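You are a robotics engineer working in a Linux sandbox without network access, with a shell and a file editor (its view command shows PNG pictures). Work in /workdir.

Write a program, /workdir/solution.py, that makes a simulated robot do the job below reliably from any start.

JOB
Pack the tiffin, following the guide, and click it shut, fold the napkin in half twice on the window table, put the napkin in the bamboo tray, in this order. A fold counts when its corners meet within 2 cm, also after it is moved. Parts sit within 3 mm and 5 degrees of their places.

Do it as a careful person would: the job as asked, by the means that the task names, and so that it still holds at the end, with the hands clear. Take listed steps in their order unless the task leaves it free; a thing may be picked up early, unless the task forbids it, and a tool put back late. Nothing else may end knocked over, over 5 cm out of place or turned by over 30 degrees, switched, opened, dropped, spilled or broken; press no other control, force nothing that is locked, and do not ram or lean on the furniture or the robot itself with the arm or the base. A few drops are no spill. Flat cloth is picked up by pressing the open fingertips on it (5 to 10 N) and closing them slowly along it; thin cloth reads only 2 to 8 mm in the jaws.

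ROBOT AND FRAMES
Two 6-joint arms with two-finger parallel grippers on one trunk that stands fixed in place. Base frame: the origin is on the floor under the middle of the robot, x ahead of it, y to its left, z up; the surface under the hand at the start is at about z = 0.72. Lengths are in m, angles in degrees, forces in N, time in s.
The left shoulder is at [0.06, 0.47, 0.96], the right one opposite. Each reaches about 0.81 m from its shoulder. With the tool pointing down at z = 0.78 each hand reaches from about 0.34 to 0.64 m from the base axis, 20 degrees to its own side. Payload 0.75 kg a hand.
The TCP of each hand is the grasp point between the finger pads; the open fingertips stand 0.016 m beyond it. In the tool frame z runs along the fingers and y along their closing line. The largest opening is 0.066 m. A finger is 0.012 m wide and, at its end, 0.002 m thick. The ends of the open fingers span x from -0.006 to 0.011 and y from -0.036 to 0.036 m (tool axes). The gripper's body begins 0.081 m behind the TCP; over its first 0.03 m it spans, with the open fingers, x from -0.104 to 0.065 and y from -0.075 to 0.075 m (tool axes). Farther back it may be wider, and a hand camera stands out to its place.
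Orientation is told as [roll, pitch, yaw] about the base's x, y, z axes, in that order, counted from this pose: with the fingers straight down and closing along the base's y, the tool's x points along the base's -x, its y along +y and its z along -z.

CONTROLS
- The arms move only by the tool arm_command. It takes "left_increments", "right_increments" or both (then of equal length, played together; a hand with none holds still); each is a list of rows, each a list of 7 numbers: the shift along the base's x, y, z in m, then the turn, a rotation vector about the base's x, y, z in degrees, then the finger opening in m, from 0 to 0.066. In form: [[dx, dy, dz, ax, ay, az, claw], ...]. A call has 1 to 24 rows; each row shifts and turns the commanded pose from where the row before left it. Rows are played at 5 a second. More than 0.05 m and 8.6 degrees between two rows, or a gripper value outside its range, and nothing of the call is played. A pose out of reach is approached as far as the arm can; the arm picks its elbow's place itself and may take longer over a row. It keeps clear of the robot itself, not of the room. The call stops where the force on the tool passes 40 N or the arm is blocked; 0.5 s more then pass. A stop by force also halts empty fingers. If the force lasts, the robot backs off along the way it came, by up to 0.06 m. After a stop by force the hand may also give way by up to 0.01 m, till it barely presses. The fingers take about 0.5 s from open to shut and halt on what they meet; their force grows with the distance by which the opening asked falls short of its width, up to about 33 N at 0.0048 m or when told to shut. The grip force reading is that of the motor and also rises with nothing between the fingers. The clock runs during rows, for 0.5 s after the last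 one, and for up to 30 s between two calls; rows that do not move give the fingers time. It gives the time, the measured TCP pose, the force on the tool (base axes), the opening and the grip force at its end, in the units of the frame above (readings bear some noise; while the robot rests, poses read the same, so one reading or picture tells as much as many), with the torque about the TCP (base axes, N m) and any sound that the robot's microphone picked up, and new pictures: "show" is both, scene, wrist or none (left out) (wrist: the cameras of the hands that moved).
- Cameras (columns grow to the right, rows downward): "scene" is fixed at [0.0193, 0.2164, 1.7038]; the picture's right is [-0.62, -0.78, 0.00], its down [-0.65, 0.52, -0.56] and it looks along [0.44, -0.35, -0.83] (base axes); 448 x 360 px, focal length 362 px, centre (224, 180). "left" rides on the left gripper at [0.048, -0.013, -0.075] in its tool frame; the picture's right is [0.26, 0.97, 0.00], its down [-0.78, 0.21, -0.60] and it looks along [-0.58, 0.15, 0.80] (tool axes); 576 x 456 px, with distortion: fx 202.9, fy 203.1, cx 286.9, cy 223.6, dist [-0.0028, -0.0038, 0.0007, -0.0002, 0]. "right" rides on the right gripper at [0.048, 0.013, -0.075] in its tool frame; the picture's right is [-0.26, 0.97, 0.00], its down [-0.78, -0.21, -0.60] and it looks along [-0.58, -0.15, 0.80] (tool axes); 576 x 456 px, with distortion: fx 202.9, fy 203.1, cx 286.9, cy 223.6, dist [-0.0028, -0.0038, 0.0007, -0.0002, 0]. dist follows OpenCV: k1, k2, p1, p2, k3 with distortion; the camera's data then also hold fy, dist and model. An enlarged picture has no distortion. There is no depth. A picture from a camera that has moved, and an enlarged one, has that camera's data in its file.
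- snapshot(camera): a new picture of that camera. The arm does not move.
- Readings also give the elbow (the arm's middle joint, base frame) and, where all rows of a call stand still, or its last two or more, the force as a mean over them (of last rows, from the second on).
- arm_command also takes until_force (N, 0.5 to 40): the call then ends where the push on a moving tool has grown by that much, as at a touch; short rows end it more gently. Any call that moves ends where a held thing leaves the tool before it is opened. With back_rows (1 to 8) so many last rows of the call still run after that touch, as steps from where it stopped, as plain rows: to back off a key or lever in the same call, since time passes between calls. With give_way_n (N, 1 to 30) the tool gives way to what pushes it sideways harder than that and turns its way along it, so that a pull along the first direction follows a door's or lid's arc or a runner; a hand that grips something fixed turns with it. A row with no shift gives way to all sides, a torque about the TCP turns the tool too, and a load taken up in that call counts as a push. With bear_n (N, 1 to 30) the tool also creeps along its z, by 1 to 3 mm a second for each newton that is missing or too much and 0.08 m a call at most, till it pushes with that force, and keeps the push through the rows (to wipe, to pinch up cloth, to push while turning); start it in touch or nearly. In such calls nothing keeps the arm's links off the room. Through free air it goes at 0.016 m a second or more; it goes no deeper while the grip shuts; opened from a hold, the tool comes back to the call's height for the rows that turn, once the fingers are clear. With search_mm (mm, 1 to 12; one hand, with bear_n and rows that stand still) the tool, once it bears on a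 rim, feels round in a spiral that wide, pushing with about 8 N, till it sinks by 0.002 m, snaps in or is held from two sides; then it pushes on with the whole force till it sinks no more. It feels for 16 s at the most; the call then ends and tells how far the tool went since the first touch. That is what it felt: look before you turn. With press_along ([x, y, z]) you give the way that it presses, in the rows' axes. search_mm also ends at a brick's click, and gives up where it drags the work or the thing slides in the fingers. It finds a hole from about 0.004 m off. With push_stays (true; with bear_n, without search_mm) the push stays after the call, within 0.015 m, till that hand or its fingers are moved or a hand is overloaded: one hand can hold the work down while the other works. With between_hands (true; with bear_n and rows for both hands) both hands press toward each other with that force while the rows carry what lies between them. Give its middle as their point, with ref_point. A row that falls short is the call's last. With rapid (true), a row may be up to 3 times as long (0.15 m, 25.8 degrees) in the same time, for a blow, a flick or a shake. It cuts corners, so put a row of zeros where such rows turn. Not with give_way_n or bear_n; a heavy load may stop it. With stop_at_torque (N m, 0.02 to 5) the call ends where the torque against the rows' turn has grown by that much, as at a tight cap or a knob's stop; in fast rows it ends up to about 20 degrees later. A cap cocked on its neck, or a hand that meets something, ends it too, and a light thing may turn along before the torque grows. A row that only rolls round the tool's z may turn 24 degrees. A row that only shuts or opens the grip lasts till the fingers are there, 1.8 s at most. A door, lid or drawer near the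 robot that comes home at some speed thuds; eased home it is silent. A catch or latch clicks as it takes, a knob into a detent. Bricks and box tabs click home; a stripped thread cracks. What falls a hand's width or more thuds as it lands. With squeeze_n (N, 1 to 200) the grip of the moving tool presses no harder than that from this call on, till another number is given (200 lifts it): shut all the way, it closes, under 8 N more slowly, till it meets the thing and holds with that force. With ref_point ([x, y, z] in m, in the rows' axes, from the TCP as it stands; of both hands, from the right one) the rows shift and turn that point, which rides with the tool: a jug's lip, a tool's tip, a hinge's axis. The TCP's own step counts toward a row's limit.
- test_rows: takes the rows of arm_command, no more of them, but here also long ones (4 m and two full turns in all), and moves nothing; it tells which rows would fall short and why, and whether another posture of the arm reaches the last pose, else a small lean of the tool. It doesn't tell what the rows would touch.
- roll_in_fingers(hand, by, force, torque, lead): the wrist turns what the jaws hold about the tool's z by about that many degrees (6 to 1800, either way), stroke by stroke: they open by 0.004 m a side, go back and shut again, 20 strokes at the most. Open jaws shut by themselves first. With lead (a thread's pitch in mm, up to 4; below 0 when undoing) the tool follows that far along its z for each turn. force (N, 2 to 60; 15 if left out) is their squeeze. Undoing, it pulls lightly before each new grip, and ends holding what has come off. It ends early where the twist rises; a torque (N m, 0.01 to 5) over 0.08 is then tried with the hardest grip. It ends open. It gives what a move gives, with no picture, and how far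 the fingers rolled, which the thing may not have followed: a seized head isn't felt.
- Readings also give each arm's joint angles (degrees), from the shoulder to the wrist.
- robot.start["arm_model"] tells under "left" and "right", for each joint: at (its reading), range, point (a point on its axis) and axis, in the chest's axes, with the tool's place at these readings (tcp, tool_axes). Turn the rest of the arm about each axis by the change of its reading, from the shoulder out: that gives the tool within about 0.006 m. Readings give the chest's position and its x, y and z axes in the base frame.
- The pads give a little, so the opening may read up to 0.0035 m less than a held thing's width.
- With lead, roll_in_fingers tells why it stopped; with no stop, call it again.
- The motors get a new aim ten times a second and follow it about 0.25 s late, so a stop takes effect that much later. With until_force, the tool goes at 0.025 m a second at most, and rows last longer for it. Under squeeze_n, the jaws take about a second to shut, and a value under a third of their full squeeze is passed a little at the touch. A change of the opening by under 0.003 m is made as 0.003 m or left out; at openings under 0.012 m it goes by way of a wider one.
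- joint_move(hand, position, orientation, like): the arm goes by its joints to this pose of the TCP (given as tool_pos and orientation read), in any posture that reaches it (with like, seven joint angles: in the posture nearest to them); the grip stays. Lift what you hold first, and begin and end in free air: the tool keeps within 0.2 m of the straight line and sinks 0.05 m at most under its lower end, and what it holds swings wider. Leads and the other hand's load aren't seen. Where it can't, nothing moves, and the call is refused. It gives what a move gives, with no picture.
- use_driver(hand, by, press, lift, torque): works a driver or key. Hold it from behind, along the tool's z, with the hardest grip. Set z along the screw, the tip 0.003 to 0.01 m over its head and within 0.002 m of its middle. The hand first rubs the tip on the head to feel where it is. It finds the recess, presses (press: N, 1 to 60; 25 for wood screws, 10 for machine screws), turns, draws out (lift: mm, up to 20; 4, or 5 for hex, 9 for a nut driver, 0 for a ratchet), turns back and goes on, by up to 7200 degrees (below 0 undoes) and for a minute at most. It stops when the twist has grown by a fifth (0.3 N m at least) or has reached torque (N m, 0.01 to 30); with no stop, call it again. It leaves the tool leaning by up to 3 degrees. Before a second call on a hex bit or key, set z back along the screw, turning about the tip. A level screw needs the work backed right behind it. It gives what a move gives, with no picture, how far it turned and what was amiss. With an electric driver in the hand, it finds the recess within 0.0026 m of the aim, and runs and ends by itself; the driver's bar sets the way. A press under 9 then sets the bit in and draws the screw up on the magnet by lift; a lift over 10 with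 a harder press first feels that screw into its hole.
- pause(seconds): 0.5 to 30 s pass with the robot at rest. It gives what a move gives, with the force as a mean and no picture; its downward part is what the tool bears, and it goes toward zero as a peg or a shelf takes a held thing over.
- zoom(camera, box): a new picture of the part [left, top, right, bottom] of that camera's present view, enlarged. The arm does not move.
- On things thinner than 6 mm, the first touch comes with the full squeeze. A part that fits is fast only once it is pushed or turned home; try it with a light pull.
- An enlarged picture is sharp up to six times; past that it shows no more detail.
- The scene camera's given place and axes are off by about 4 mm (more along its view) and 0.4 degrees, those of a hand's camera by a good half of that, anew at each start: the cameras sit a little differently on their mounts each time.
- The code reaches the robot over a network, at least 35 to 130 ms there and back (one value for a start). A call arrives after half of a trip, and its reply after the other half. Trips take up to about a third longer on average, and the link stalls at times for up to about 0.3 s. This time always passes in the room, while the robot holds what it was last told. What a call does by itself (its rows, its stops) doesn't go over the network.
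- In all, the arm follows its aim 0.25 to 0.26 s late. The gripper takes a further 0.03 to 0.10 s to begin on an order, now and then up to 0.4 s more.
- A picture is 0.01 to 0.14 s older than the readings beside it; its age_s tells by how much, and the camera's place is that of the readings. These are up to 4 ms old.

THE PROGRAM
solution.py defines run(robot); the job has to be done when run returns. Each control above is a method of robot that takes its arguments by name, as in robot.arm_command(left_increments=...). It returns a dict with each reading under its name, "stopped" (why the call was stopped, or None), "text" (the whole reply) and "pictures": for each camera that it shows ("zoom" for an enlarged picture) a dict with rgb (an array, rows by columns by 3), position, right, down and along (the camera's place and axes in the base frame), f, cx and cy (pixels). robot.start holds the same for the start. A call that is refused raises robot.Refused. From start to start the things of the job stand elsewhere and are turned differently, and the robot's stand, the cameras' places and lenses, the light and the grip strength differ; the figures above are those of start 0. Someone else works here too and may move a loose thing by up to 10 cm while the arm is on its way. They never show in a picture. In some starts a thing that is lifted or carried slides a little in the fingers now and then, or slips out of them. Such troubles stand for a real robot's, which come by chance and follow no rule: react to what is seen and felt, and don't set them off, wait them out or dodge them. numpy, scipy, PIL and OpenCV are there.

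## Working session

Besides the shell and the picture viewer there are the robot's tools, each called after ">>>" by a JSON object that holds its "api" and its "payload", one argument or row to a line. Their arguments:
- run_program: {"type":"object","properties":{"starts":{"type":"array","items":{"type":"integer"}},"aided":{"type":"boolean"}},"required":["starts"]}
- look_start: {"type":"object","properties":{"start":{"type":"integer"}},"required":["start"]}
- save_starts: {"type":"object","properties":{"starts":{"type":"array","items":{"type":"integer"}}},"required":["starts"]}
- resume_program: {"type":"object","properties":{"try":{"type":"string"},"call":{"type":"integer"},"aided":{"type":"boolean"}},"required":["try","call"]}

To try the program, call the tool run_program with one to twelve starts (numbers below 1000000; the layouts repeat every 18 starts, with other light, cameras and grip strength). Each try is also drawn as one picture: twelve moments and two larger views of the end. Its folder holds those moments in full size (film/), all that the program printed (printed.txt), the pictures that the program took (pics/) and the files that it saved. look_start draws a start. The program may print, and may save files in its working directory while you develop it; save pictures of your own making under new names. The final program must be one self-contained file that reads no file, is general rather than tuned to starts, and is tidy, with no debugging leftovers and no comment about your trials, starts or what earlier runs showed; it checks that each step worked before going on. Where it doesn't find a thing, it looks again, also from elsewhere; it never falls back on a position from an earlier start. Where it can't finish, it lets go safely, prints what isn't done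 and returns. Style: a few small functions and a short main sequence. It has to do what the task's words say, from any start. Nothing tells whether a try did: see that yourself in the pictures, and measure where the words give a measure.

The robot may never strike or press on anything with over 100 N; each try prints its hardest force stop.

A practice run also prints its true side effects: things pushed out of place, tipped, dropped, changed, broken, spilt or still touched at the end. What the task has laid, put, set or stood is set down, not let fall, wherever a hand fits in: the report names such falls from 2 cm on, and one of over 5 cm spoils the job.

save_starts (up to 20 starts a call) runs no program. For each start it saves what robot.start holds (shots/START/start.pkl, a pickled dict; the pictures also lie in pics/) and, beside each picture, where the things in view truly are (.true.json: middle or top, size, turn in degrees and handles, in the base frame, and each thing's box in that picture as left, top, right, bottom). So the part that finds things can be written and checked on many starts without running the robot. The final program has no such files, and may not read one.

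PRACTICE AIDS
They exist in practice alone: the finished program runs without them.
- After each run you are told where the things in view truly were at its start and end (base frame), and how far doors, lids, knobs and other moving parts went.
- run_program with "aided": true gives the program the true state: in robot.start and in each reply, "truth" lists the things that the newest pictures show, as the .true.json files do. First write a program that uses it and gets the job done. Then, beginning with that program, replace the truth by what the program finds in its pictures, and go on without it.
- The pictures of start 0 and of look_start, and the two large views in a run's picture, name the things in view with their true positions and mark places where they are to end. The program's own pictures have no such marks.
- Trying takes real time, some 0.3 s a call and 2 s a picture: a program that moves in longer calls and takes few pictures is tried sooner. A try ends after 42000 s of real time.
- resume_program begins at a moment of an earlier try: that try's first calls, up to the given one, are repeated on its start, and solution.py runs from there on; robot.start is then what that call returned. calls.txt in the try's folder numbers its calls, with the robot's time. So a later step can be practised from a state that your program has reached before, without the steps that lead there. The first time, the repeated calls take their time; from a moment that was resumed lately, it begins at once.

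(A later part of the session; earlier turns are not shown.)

View /workdir/v/a.png

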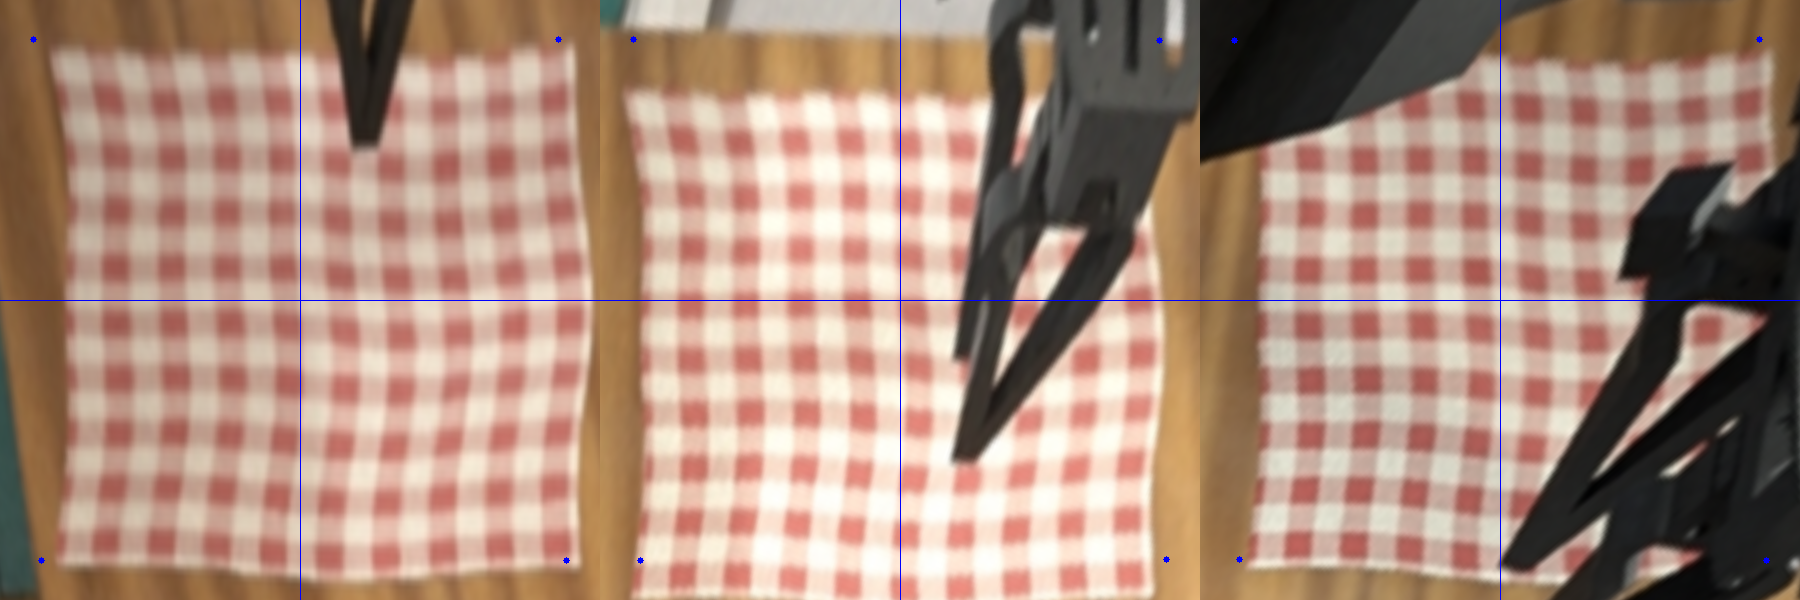

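```bash
cd /workdir; ls; wc -l src/*.py *.py; cat build.sh; cat src/10_head.py src/20_arm.py
```

```text
T0.pkl
__pycache__
a.py
an1.py
an2.py
an3.py
an4.py
an5.py
an6.py
an7.py
an8.py
build.sh
data
dev.py
dry.py
fit0.pkl
fit0.py
head0.py
kin.py
lib.py
mont.py
off.py
old
pics
plot.py
runs
shots
solution.py
src
start0
t.py
t1.py
t10.py
t11.py
t12.py
t13.py
t2.py
t3.py
t4.py
t5.py
t6.py
t7.py
t8.py
t9.py
t_collect.py
t_common.py
t_nap.py
t_naph.py
tdry.py
v
    74 src/10_head.py
   189 src/20_arm.py
   140 src/30_view.py
    93 src/40_calib.py
    73 src/50_things.py
   200 src/70_napkin.py
    19 a.py
     9 an1.py
    15 an2.py
    24 an3.py
    24 an4.py
    23 an5.py
    54 an6.py
    26 an7.py
    25 an8.py
    43 dev.py
    35 dry.py
    55 fit0.py
    25 head0.py
    24 kin.py
   769 lib.py
    15 mont.py
    28 off.py
    14 plot.py
   886 solution.py
   117 t.py
    29 t1.py
    21 t10.py
     6 t11.py
    30 t12.py
    16 t13.py
    25 t2.py
    34 t3.py
     7 t4.py
    32 t5.py
    29 t6.py
    17 t7.py
    32 t8.py
    40 t9.py
    34 t_collect.py
    67 t_common.py
    62 t_nap.py
    44 t_naph.py
    11 tdry.py
  3535 total
#!/bin/bash
# usage: build.sh [tail]   (default: src/90_main.py)
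cd /workdir; cat src/[1-8]*.py > lib.py; cat lib.py ${1:-src/90_main.py} > solution.py; python3 -m py_compile solution.py
"""Pack the tiffin, fold the napkin twice and lay it in the bamboo tray."""
import re

import cv2
import numpy as np
from scipy.ndimage import map_coordinates
from scipy.optimize import least_squares
from scipy.spatial.transform import Rotation

TABLE_Z, BOARD_Z, TRAY_FLOOR = 0.720, 0.729, 0.733
BOARD_HALF = np.array([0.165, 0.300])
OPEN = 0.066
TIP = np.array([0.004, 0.0, 0.016])            # the fingertips' middle, in tool axes
UP = np.array([0.0, 0.0, 1.0])
DOWN_POSE = np.diag([-1.0, 1.0, -1.0])


class Trouble(Exception):
    """A step that cannot be finished."""


# ---------------------------------------------------------------- geometry

def turn(vector):
    return Rotation.from_rotvec(vector).as_matrix()


def turn_between(a, b):
    """The rotation vector, in base axes, that takes orientation a to b."""
    return Rotation.from_matrix(b @ a.T).as_rotvec()


def heading(angle):
    return np.array([np.cos(angle), np.sin(angle), 0.0])


def bearing(vector):
    return np.arctan2(vector[1], vector[0])


def wrap(angle, period=2 * np.pi):
    return (angle + period / 2) % period - period / 2


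def unit(v):
    return v / np.linalg.norm(v, axis=-1, keepdims=True)


def limited(vector, most):
    return vector * most / max(most, np.linalg.norm(vector))


def at(point, z):
    return np.array([point[0], point[1], z])


def gap(a, b):
    """The distance between two points on the plan."""
    return float(np.hypot(a[0] - b[0], a[1] - b[1]))


def leaning(lean, toward):
    """The turn that swings a hand's fingertips by an angle toward a bearing."""
    return turn(lean * np.cross(heading(toward), UP))


def hand_pose(yaw, lean=0.0, toward=0.0):
    """Fingers down, turned by yaw, and then leant."""
    return leaning(lean, toward) @ turn(yaw * UP) @ DOWN_POSE


def tip_pose(tip, rot):
    """The pose of the TCP that puts the fingertips at tip."""
    return tip - rot @ TIP, rot

# ---------------------------------------------------------------- arms

class Arm:
    """One arm. Poses are true ones: the readings corrected by the calibrated joint offsets."""
    JOINTS = [0, 1, 3, 4, 5, 6]
    FRICTION = np.radians([0.27, 0.60, 0.42, 0.12, 0.18, 0.22])   # command lead that starts a joint

    def __init__(self, robot, side):
        self.robot, self.side = robot, side
        model, chest = robot.start["arm_model"][side], np.array(robot.start["chest position"])
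        self.zero = np.radians(model["at"])[self.JOINTS]
        self.limits = np.radians(model["range"])[self.JOINTS]
        self.points = np.array(model["point"])[self.JOINTS] + chest
        self.axes = unit(np.array(model["axis"])[self.JOINTS])
        self.tcp = np.array(model["tcp"]) + chest
        self.tool = Rotation.from_matrix(np.transpose(model["tool_axes"])).as_matrix()
        self.shoulder = self.points[1]
        self.offsets, self.mount, self.lead = np.zeros(6), np.zeros(6), np.zeros(6)
        self.opening = OPEN
        self.read(robot.start)

    def forward(self, q):
        """Tool position, orientation and Jacobian at joint angles q."""
        rot, shift, axes, points = np.eye(3), np.zeros(3), [], []
        for axis, point, step in zip(self.axes, self.points, turn(self.axes * (q - self.zero)[:, None])):
            axes.append(rot @ axis)
            points.append(rot @ point + shift)
            shift, rot = rot @ (point - step @ point) + shift, rot @ step
        pos = rot @ self.tcp + shift
        return pos, rot @ self.tool, np.hstack([np.cross(axes, pos - points), axes]).T

    def inverse(self, pos, rot, q):
        for _ in range(30):
            p, r, jac = self.forward(q)
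            error = np.r_[pos - p, turn_between(r, rot)]
            if np.abs(error).max() < 2e-5:
                return q
            step = np.linalg.solve(jac.T @ jac + 1e-5 * np.eye(6), jac.T @ error)
            q = q + step / max(1.0, np.abs(step).max() / 0.4)
        return None

    def read(self, reply):
        self.reply = reply
        rot = Rotation.from_euler("xyz", reply[f"{self.side}_orientation"], degrees=True).as_matrix()
        q = np.radians(reply[f"{self.side}_joint angles"])[self.JOINTS]
        pos, model_rot, jac = self.forward(q)
        error = np.r_[reply[f"{self.side}_tool_pos"] - pos, turn_between(model_rot, rot @ DOWN_POSE)]
        weight = np.array([1, 1, 1, 0.1, 0.1, 0.1])
        self.q = q + np.linalg.lstsq(np.vstack([jac * weight[:, None], 0.1 * np.eye(6)]),
                                     np.r_[error * weight, np.zeros(6)], rcond=None)[0]
        self.width, self.squeeze = reply[f"{self.side}_width"], reply[f"{self.side}_grip_force"]
        self.force = np.array(reply[f"{self.side}_ft_force"])

    @property
    def pos(self):
        return self.forward(self.q + self.offsets)[0]

    @property
    def rot(self):
        return self.forward(self.q + self.offsets)[1]

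    @property
    def tip(self):
        """The middle between the fingertips."""
        return self.pos + self.rot @ TIP

    def trace(self, poses, q=None):
        """Joint readings along a list of poses, or None if the arm cannot follow them."""
        path = [(self.q if q is None else q) + self.offsets]
        for pos, rot in poses:
            path.append(self.inverse(pos, rot, path[-1]))
            if path[-1] is None or (np.abs(path[-1] - self.limits.T) < 0.03).any():
                return None
        return np.array(path[1:]) - self.offsets

    def line(self, pos, rot, step=0.03):
        """Poses on the straight way from here to a pose; the wrist rolls the way that its range allows."""
        p, r = self.pos, self.rot
        goal = self.posture(pos, rot)
        roll = 0.0 if goal is None else (goal - self.q - self.offsets)[5] * (self.axes[5] @ self.tool[:, 2])
        spin = turn_between(r @ turn(roll * UP), rot)
        angle = np.linalg.norm(spin + roll * r[:, 2]) if abs(roll) < 0.3 else np.linalg.norm(spin) + abs(roll)
        count = int(max(np.linalg.norm(pos - p) / step, angle / np.radians(7))) + 1
        return [(p + (pos - p) * k, turn(spin * k) @ r @ turn(roll * k * UP)) for k in np.arange(1, count + 1) / count]

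    def posture(self, pos, rot, margin=0.03):
        """The joint angles, elbow up, that reach a pose with this much to spare; or None."""
        q = np.array([0.0, 0.3, 1.5, 0.0, 1.2, 0.0])
        q[0] = self.axes[0, 2] * bearing(pos - 0.2 * rot[:, 2] - self.shoulder)
        _, near, jac = self.forward(q)
        q[5] = turn_between(near, rot) @ jac[3:, 5]
        q = self.inverse(pos, rot, q)
        if q is None:
            return None
        q[5] = wrap(q[5])
        inside = (q > self.limits[:, 0] + margin).all() and (q < self.limits[:, 1] - margin).all()
        return q if inside else None

    def reaching(self, tip, rot, toward=None):
        """The pose with the fingertips at tip, leant from rot toward a bearing no more than the reach asks."""
        toward = bearing(tip - self.shoulder) if toward is None else toward
        for lean in np.arange(0, 1.0, 0.04):
            pose = tip_pose(tip, leaning(lean, toward) @ rot)
            q = self.posture(*pose, margin=0.1)
            if q is not None and q[2] > 0.7:
                return pose
        return tip_pose(tip, rot)

    def rows(self, path):
        """Increments along a joint path, each joint led by its friction; and the last aim."""
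        last, rows = self.q, []
        pos, rot, _ = self.forward(last + self.lead)
        for q in path:
            self.lead = np.clip(self.lead + 8 * (q - last), -self.FRICTION, self.FRICTION)
            p, r, _ = self.forward(q + self.lead)
            shift, spin = limited(p - pos, 0.049), limited(turn_between(rot, r), 0.148)
            rows.append([*shift, *np.degrees(spin), self.opening])
            last, pos, rot = q, pos + shift, turn(spin) @ rot
        return rows, last + self.lead

    def follow(self, poses, **options):
        return follow({self: poses}, **options)

    def move(self, pos, rot=None, step=0.03, within=None, **options):
        """Go straight to a pose; with `within`, correct until the TCP is that near."""
        rot = self.rot if rot is None else rot
        self.follow(self.line(pos, rot, step), **options)
        for _ in range(6 if within else 0):
            if self.reply["stopped"] or np.linalg.norm(self.pos - pos) < within:
                break
            self.follow(self.line(pos, rot, step))
        return self.reply

    def grip(self, opening, rows=1, **options):
        """Take the fingers to an opening in so many rows."""
        start, self.opening = min(self.width, OPEN), opening
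        return play({self: [[0] * 6 + [w] for w in np.linspace(start, opening, rows + 1)[1:]]}, **options)


def play(rows, **options):
    """Play the rows of one arm, or of both at once; "short" tells after which row an arm fell short."""
    arms = list(rows)
    for first in range(0, len(rows[arms[0]]), 24):
        increments = {f"{arm.side}_increments": rows[arm][first:first + 24] for arm in arms}
        reply = arms[0].robot.arm_command(**increments, **options)
        short = re.search(r"out of reach.*?row (\d+)", reply["text"])
        reply["short"] = short and first + int(short[1])
        if reply["stopped"] or short:
            break
    for arm in arms:
        arm.read(reply)
    return reply


def follow(poses, **options):
    """Take one arm, or both in step, through closely spaced poses."""
    plans = {}
    for arm, way in poses.items():
        path = arm.trace(way)
        if path is None:
            raise Trouble(f"the {arm.side} arm cannot reach {np.round(way[-1][0], 3)}")
        plans[arm] = arm.rows(path)
    reply = play({arm: rows for arm, (rows, _) in plans.items()}, **options)
    for arm, (_, aim) in plans.items():
        arm.lead = np.clip(aim - arm.q, -1.3 * arm.FRICTION, 1.3 * arm.FRICTION) * (not reply["stopped"] and not reply["short"])
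    if reply["short"] and reply["short"] < len(way) and not reply["stopped"]:
        return follow({arm: way[reply["short"]:] for arm, way in poses.items()}, **options)
    return reply


def sweep(ways, step=0.02):
    """Take one arm, or both in step, through poses that may lie far apart."""
    last, poses = [(arm.pos, arm.rot) for arm in ways], {arm: [] for arm in ways}
    for goals in zip(*ways.values()):
        legs = [(pos, rot, goal[0] - pos, turn_between(rot, goal[1])) for (pos, rot), goal in zip(last, goals)]
        count = 1 + int(max(max(np.linalg.norm(shift) / step, np.linalg.norm(spin) / 0.11) for *_, shift, spin in legs))
        for arm, (pos, rot, shift, spin) in zip(ways, legs):
            poses[arm] += [(pos + shift * k, turn(spin * k) @ rot) for k in np.arange(1, count + 1) / count]
        last = goals
    return follow(poses)


def settle(goals, within=0.002):
    """Bring one hand, or both, to rest at poses."""
    for _ in range(5):
        sweep({arm: [goal] for arm, goal in goals.items()})
        if all(np.linalg.norm(arm.pos - pos) < within for arm, (pos, _) in goals.items()):
            break
```

```bash
cd /workdir; cat src/30_view.py src/40_calib.py src/50_things.py
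```

```text
# ---------------------------------------------------------------- pictures

# One finger in tool axes, y counted outward from the jaw's face: its outline, and the
# three straight edges that the hand camera sees against the room.
FINGER_PARTS = ([(0.009, 0, 0.016), (-0.001, 0, 0.016), (0.009, 0.002, 0.016),
                 (-0.023, 0.004, -0.055), (0.019, 0.003, -0.036), (0.019, 0.021, -0.036)],
                [(0.026, 0.003, -0.041), (0.026, 0.028, -0.041), (-0.021, 0.004, -0.05), (0.026, 0.006, -0.06),
                 (0.026, 0.028, -0.06), (-0.018, 0.005, -0.078), (0.018, 0.028, -0.074)])
FINGER_EDGES = np.array([[(-0.0011, -0.0006, 0.0144), (-0.0209, 0.0045, -0.0447)],
                         [(0.0087, -0.0003, 0.0153), (-0.0005, -0.0007, 0.0144)],
                         [(0.0083, 0.0018, 0.0155), (0.0170, 0.0168, -0.0247)]])


def finger_points(points, side, width):
    return (np.asarray(points) + [0, width / 2, 0]) * [1, side, 1]


class View:
    """A picture without distortion, and the true place of its camera."""

    def __init__(self, picture, arm=None):
        self.f, self.middle = picture["f"], np.array([picture["cx"], picture["cy"]]) - 0.5
        rgb = np.asarray(picture["rgb"], np.float32)
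        if picture.get("dist") is not None:
            lens = [np.array([[self.f, 0, self.middle[0]], [0, fy, self.middle[1]], [0, 0, 1]])
                    for fy in (picture.get("fy", self.f), self.f)]
            rgb = cv2.undistort(rgb, lens[0], np.array(picture["dist"], float), None, lens[1])
        self.rgb = cv2.GaussianBlur(rgb, (0, 0), 0.7)
        self.pos = np.array(picture["position"], float)
        self.rot = Rotation.from_matrix(np.transpose([picture[k] for k in ("right", "down", "along")])).as_matrix()
        self.free = np.zeros(rgb.shape[:2], np.float32)
        self.free[3:-3, 3:-3] = 1
        self.layers = np.dstack([self.tints(), 0.5 * self.warmth(), 0.25 * np.log(self.light() + 20)])
        self.arm = arm
        if arm:
            self.q, self.width = arm.q, arm.width
            pos, rot, _ = arm.forward(self.q)
            self.seat = (self.pos - pos) @ rot, rot.T @ self.rot
            self.place(arm.offsets, arm.mount)
            for side in (-1, 1):
                for part in FINGER_PARTS:
                    self.hide(self.from_tool(finger_points(part, side, self.width)), self.f / 50)

    def place(self, offsets, mount):
        self.tcp, self.tool, _ = self.arm.forward(self.q + offsets)
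        self.pos = self.tcp + self.tool @ (self.seat[0] + mount[:3])
        self.rot = self.tool @ turn(mount[3:]) @ self.seat[1]

    def from_tool(self, points):
        return self.tcp + points @ self.tool.T

    def project(self, points):
        local = (points - self.pos) @ self.rot
        return self.f * local[..., :2] / np.maximum(local[..., 2:], 1e-3) + self.middle

    def ground(self, pixels, z):
        """Where the rays of these pixels meet the level z."""
        flat = (np.asarray(pixels) - self.middle) / self.f
        rays = np.concatenate([flat, np.ones_like(flat[..., :1])], -1) @ self.rot.T
        return self.pos + rays * (z - self.pos[2]) / np.minimum(rays[..., 2:], -1e-3)

    def hide(self, points, margin=0):
        """Mark what lies behind the hull of these points as not seen."""
        hull = cv2.convexHull(np.int32(np.clip(self.project(points), -3000, 3000)))
        cv2.fillConvexPoly(self.free, hull, 0)
        cv2.polylines(self.free, [hull], True, 0, 1 + int(2 * margin))

    def light(self):
        return self.rgb.mean(2)

    def warmth(self):
        """From about -0.3 (the board) over 0 (steel) and 0.4 (wood) to 0.7 (a laddoo)."""
        return (self.rgb[..., 0] - self.rgb[..., 2]) / (self.rgb[..., 0] + self.rgb[..., 2] + 10)

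    def tints(self):
        """Red against blue and green against both, in units of the light around."""
        red, green, blue = np.moveaxis(self.rgb, 2, 0)
        around = cv2.blur(self.light(), (31, 31)) + 30
        return np.dstack([(red - blue) / around, (2 * green - red - blue) / around])


def look(arm):
    """A new view from a hand's camera."""
    return View(arm.robot.snapshot(camera=arm.side)["pictures"][arm.side], arm)


def overview(robot, centre, half):
    """An enlarged view from the scene camera of what lies this near to a point."""
    scene = View(robot.start["pictures"]["scene"])
    pixels = scene.project(centre + half * np.array([heading(a) for a in np.arange(8) * np.pi / 4]))
    size = scene.rgb.shape[1::-1]
    box = [*np.clip(pixels.min(0), 0, size), *np.clip(pixels.max(0), 0, size)]
    return View(robot.zoom(camera="scene", box=[float(side) for side in box])["pictures"]["zoom"])


def sample(image, pixels):
    """An image's values at pixels of any shape; zero outside it."""
    if image.ndim == 3:
        return np.stack([sample(image[..., k], pixels) for k in range(image.shape[2])], -1)
    return map_coordinates(image, [pixels[..., 1], pixels[..., 0]], order=1)


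def normals(pixels, inside):
    """Unit normals of a convex outline in a picture, pointing away from a pixel inside."""
    along = np.gradient(pixels, axis=0)
    across = unit(along[:, ::-1] * [1, -1] + 1e-9)
    return across * np.sign(((pixels - inside) * across).sum(1, keepdims=True))


def find_edges(image, pixels, outward, reach, least):
    """The steepest step within reach of each pixel along its normal, and whether it is clear.

    A grey image has to rise outward; in an image of several layers any change counts.
    """
    steps = np.arange(-reach - 1.5, reach + 1.6, 0.5)
    profile = sample(image, pixels[:, None] + outward[:, None] * steps[:, None])
    rise = profile[:, 4:] - profile[:, :-4]
    if rise.ndim == 3:
        rise = np.linalg.norm(rise, axis=2)
    best, rows = rise[:, 1:-1].argmax(1) + 1, np.arange(len(pixels))
    before, peak, after = rise[rows, best - 1], rise[rows, best], rise[rows, best + 1]
    shift = steps[best + 2] + 0.25 * (after - before) / np.maximum(2 * peak - before - after, 1e-6)
    clear = (peak > least) & (peak >= np.maximum(before, after))
    return pixels + outward * np.where(clear, shift, 0)[:, None], clear


def finger_marks(view, reach):
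    """Points on the fingers' edges in tool axes, the pixels that show them, and their normals."""
    points, found, across, light = [], [], [], view.light()
    for side in (-1, 1):
        inside = view.project(view.from_tool(finger_points((0.002, 0.003, -0.005), side, view.width)))
        for (a, b), count in zip(FINGER_EDGES, (10, 4, 10)):
            edge = finger_points(a + (b - a) * np.linspace(0.2, 0.8, count)[:, None], side, view.width)
            pixels = view.project(view.from_tool(edge))
            outward = normals(pixels, inside)
            pixels, clear = find_edges(np.sqrt(light), pixels, outward, reach, 1.0)
            points.append(edge[clear]), found.append(pixels[clear]), across.append(outward[clear])
    return np.vstack(points), np.vstack(found), np.vstack(across)


# ---------------------------------------------------------------- calibration

class Plan:
    """A grid on the table; pictures are laid on it as seen from above."""

    def __init__(self, centre, half, cell):
        half = np.broadcast_to(half, 2)
        self.cell = cell
        self.xy = np.stack(np.meshgrid(*[c + np.arange(-h, h, cell) for c, h in zip(centre, half)], indexing="ij"), -1)

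    def lay(self, view, image, z):
        """An image on this grid at level z, and where the view really sees it."""
        pixels = np.float32(view.project(np.dstack([self.xy, np.full(self.xy.shape[:2], z)])))
        return [cv2.remap(np.float32(layer), pixels, None, cv2.INTER_LINEAR) for layer in (image, view.free)]

    def stencil(self, half, yaw=0.0):
        """Coordinates along and across a heading, on a patch of this grid."""
        steps = np.arange(-int(half / self.cell), int(half / self.cell) + 1) * self.cell
        x, y = np.meshgrid(steps, steps, indexing="ij")
        return x * np.cos(yaw) + y * np.sin(yaw), y * np.cos(yaw) - x * np.sin(yaw)

    def best(self, score):
        index = np.unravel_index(score.argmax(), score.shape)
        return self.xy[index], float(score[index])


def mean_under(image, shape):
    return cv2.filter2D(np.float32(image), -1, np.float32(shape / np.abs(shape).sum()), borderType=cv2.BORDER_CONSTANT)


def find_board(view):
    """The board's x, y and turn, to a centimetre or so, or None."""
    plan, found = Plan((0.5, -0.3), (0.45, 0.8), 0.005), []
    warmth, seen = plan.lay(view, view.warmth(), BOARD_Z)
    blue = seen * (warmth < -0.12)
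    for yaw in np.radians(np.arange(-30, 31, 2)):
        along, across = plan.stencil(0.4, yaw)
        beyond = np.maximum(np.abs(along) - BOARD_HALF[0], np.abs(across) - BOARD_HALF[1])
        score = mean_under(blue - 0.2 * seen * (warmth > 0.1), beyond < 0) - mean_under(blue, (beyond > 0) & (beyond < 0.04))
        xy, value = plan.best(score)
        found.append((value, *xy, yaw))
    return np.array(max(found)[1:]) if max(found)[0] > 0.1 else None


def on_board(board, points):
    return points @ turn(board[2] * UP).T + at(board, 0)


def board_marks(view, board, reach):
    """Points on the board's outline in its own axes, the pixels that show them, and their normals."""
    points, found, across = [], [], []
    warmth, tint, inside = view.warmth(), view.tints()[..., 0], view.project(at(board, BOARD_Z))
    camera = (view.pos - at(board, 0)) @ turn(board[2] * UP)
    for axis, side in ((0, -1), (0, 1), (1, -1), (1, 1)):
        along = np.arange(0.01 - BOARD_HALF[1 - axis], BOARD_HALF[1 - axis], 0.008)
        edge = np.full((len(along), 3), TABLE_Z if side * camera[axis] > BOARD_HALF[axis] else BOARD_Z)
        edge[:, axis], edge[:, 1 - axis] = side * BOARD_HALF[axis], along
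        pixels = view.project(on_board(board, edge))
        outward = normals(pixels, inside)
        pixels, clear = find_edges(np.clip(warmth, -0.15, 0.15) if reach > 8 else tint, pixels, outward, reach, 0.1)
        for step in (-5, -3, 3, 5):
            beside = pixels + step * outward
            clear &= (np.sign(step) * sample(warmth, beside) > 0.04) & (sample(view.free, beside) > 0.5)
        points.append(edge[clear]), found.append(pixels[clear]), across.append(outward[clear])
    return np.vstack(points), np.vstack(found), np.vstack(across)


def calibrate(arm, views, board, board_spread):
    """Fit the arm's joint offsets, its camera's mount and the board's place to the edges in these views."""
    spread = np.r_[np.radians([1.5, 1.5, 1.5, 3, 3, 3]), [0.002] * 3, [0.002] * 3, board_spread]
    first = np.r_[np.zeros(12), board]
    readings = [arm.forward(view.q)[0] for view in views]

    def misfit(x, marks):
        errors = [(x - first) / spread]
        for view, reading, (rim, fingers) in zip(views, readings, marks):
            view.place(x[:6], x[6:12])
            errors.append((view.tcp - reading) / 0.006)
            for points, (_, pixels, outward) in ((on_board(x[12:], rim[0]), rim), (view.from_tool(fingers[0]), fingers)):
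                miss = ((view.project(points) - pixels) * outward).sum(1)
                errors.append(miss / (1 + (miss / softness) ** 2) ** 0.25)
        return np.concatenate(errors)

    x = np.r_[arm.offsets, arm.mount, board]
    for reach in (30, 20, 12, 6, 3, 3):
        softness = reach / 8
        marks = [(board_marks(view, x[12:], reach), finger_marks(view, min(reach, 12))) for view in views]
        x = least_squares(misfit, x, x_scale=spread, args=(marks,), max_nfev=12).x
    errors = misfit(x, marks)
    arm.offsets, arm.mount = x[:6], x[6:12]
    return x[12:], sum(len(rim[0]) for rim, _ in marks), float(np.median(np.abs(errors)))


# ---------------------------------------------------------------- things

def ring(radius, z=0.0, count=72):
    angles = np.linspace(0, 2 * np.pi, count, endpoint=False)
    return np.c_[radius * np.cos(angles), radius * np.sin(angles), np.full(count, z)]


TIN_RADIUS, LADDOO_RADIUS = 0.056, 0.0185
# Per kind: the points whose hull is its outline, and how high their origin lies over its foot.
SHAPES = {
    "yellow tin": (ring(TIN_RADIUS), 0.046),
    "red tin": (ring(TIN_RADIUS), 0.046),
    "green tin": (ring(TIN_RADIUS), 0.052),
    "lid": (ring(TIN_RADIUS), 0.009),
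    "roti": (np.vstack([ring(0.012, end, 36)[:, [2, 0, 1]] * [1, 1, 0.85] for end in (-0.033, 0.033)]), 0.010),
    "laddoo": (np.vstack([ring(LADDOO_RADIUS * np.cos(a), LADDOO_RADIUS * np.sin(a), 40)
                          for a in np.linspace(-1.1, 1.5, 20)]), 0.0168),
}
RESTING = np.array([0.02, 0.02, 0.0007, 0.002, 0.002, 0.5])      # how far a first guess may be off
IN_HAND = np.array([0.01, 0.01, 0.01, 0.2, 0.2, 0.2])


class Thing:
    def __init__(self, kind, pos, rot=np.eye(3)):
        self.kind, self.pos, self.rot = kind, np.array(pos, float), rot
        self.body, self.height = SHAPES[kind]
        self.support = 0.0

    def points(self):
        return self.pos + self.body @ self.rot.T

    def outline(self, view, count=60):
        """Points spread evenly along its outline in a view: in its own axes, as pixels, their normals."""
        pixels = view.project(self.points())
        hull = cv2.convexHull(np.float32(pixels), returnPoints=False)[:, 0]
        hull = np.r_[hull, hull[0]]
        length = np.r_[0, np.cumsum(np.linalg.norm(np.diff(pixels[hull], axis=0), axis=1))]
        marks = (np.arange(count) + 0.5) / count * length[-1]
        own = np.transpose([np.interp(marks, length, axis) for axis in self.body[hull].T])
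        pixels = view.project(self.pos + own @ self.rot.T)
        return own, pixels, normals(pixels, view.project(self.pos))

    def marks(self, view, reach):
        """Its outline's points with a clear edge in reach; and how many are in sight at all."""
        own, pixels, outward = self.outline(view)
        seen = sample(view.free, pixels) > 0.5
        found, clear = find_edges(view.layers, pixels, outward, reach, 0.12)
        clear &= seen & (sample(view.free, found) > 0.5)
        return own[clear], found[clear], outward[clear], seen.sum()

    def fit(self, views, spread=RESTING, reach=0.006):
        """Move it onto the edges in these views; support tells what share of its outline they bear out."""
        pos, rot, x = self.pos, self.rot, np.zeros(6)

        def misses(x):
            self.pos, self.rot = pos + x[:3], turn(x[3:]) @ rot
            return np.concatenate([((view.project(self.pos + own @ self.rot.T) - found) * outward).sum(1)
                                   for view, (own, found, outward, _) in zip(views, marks)])

        def misfit(x):
            miss = misses(x)
            return np.r_[miss / np.sqrt(1 + (miss / softness) ** 2), 0.7 * x / spread]

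        scales = [view.f / np.linalg.norm(view.pos - pos) for view in views]
        for share in (1, 0.6, 0.3, 0.15, 0.15):
            marks = [self.marks(view, max(2.5, share * reach * scale)) for view, scale in zip(views, scales)]
            softness = max(0.8, share * reach * np.mean(scales) / 2)
            x = least_squares(misfit, x, x_scale=spread, max_nfev=8).x
        self.miss = misses(x)
        self.support = (np.abs(self.miss) < 1.0).sum() / max(25, sum(mark[3] for mark in marks))
        return self
```

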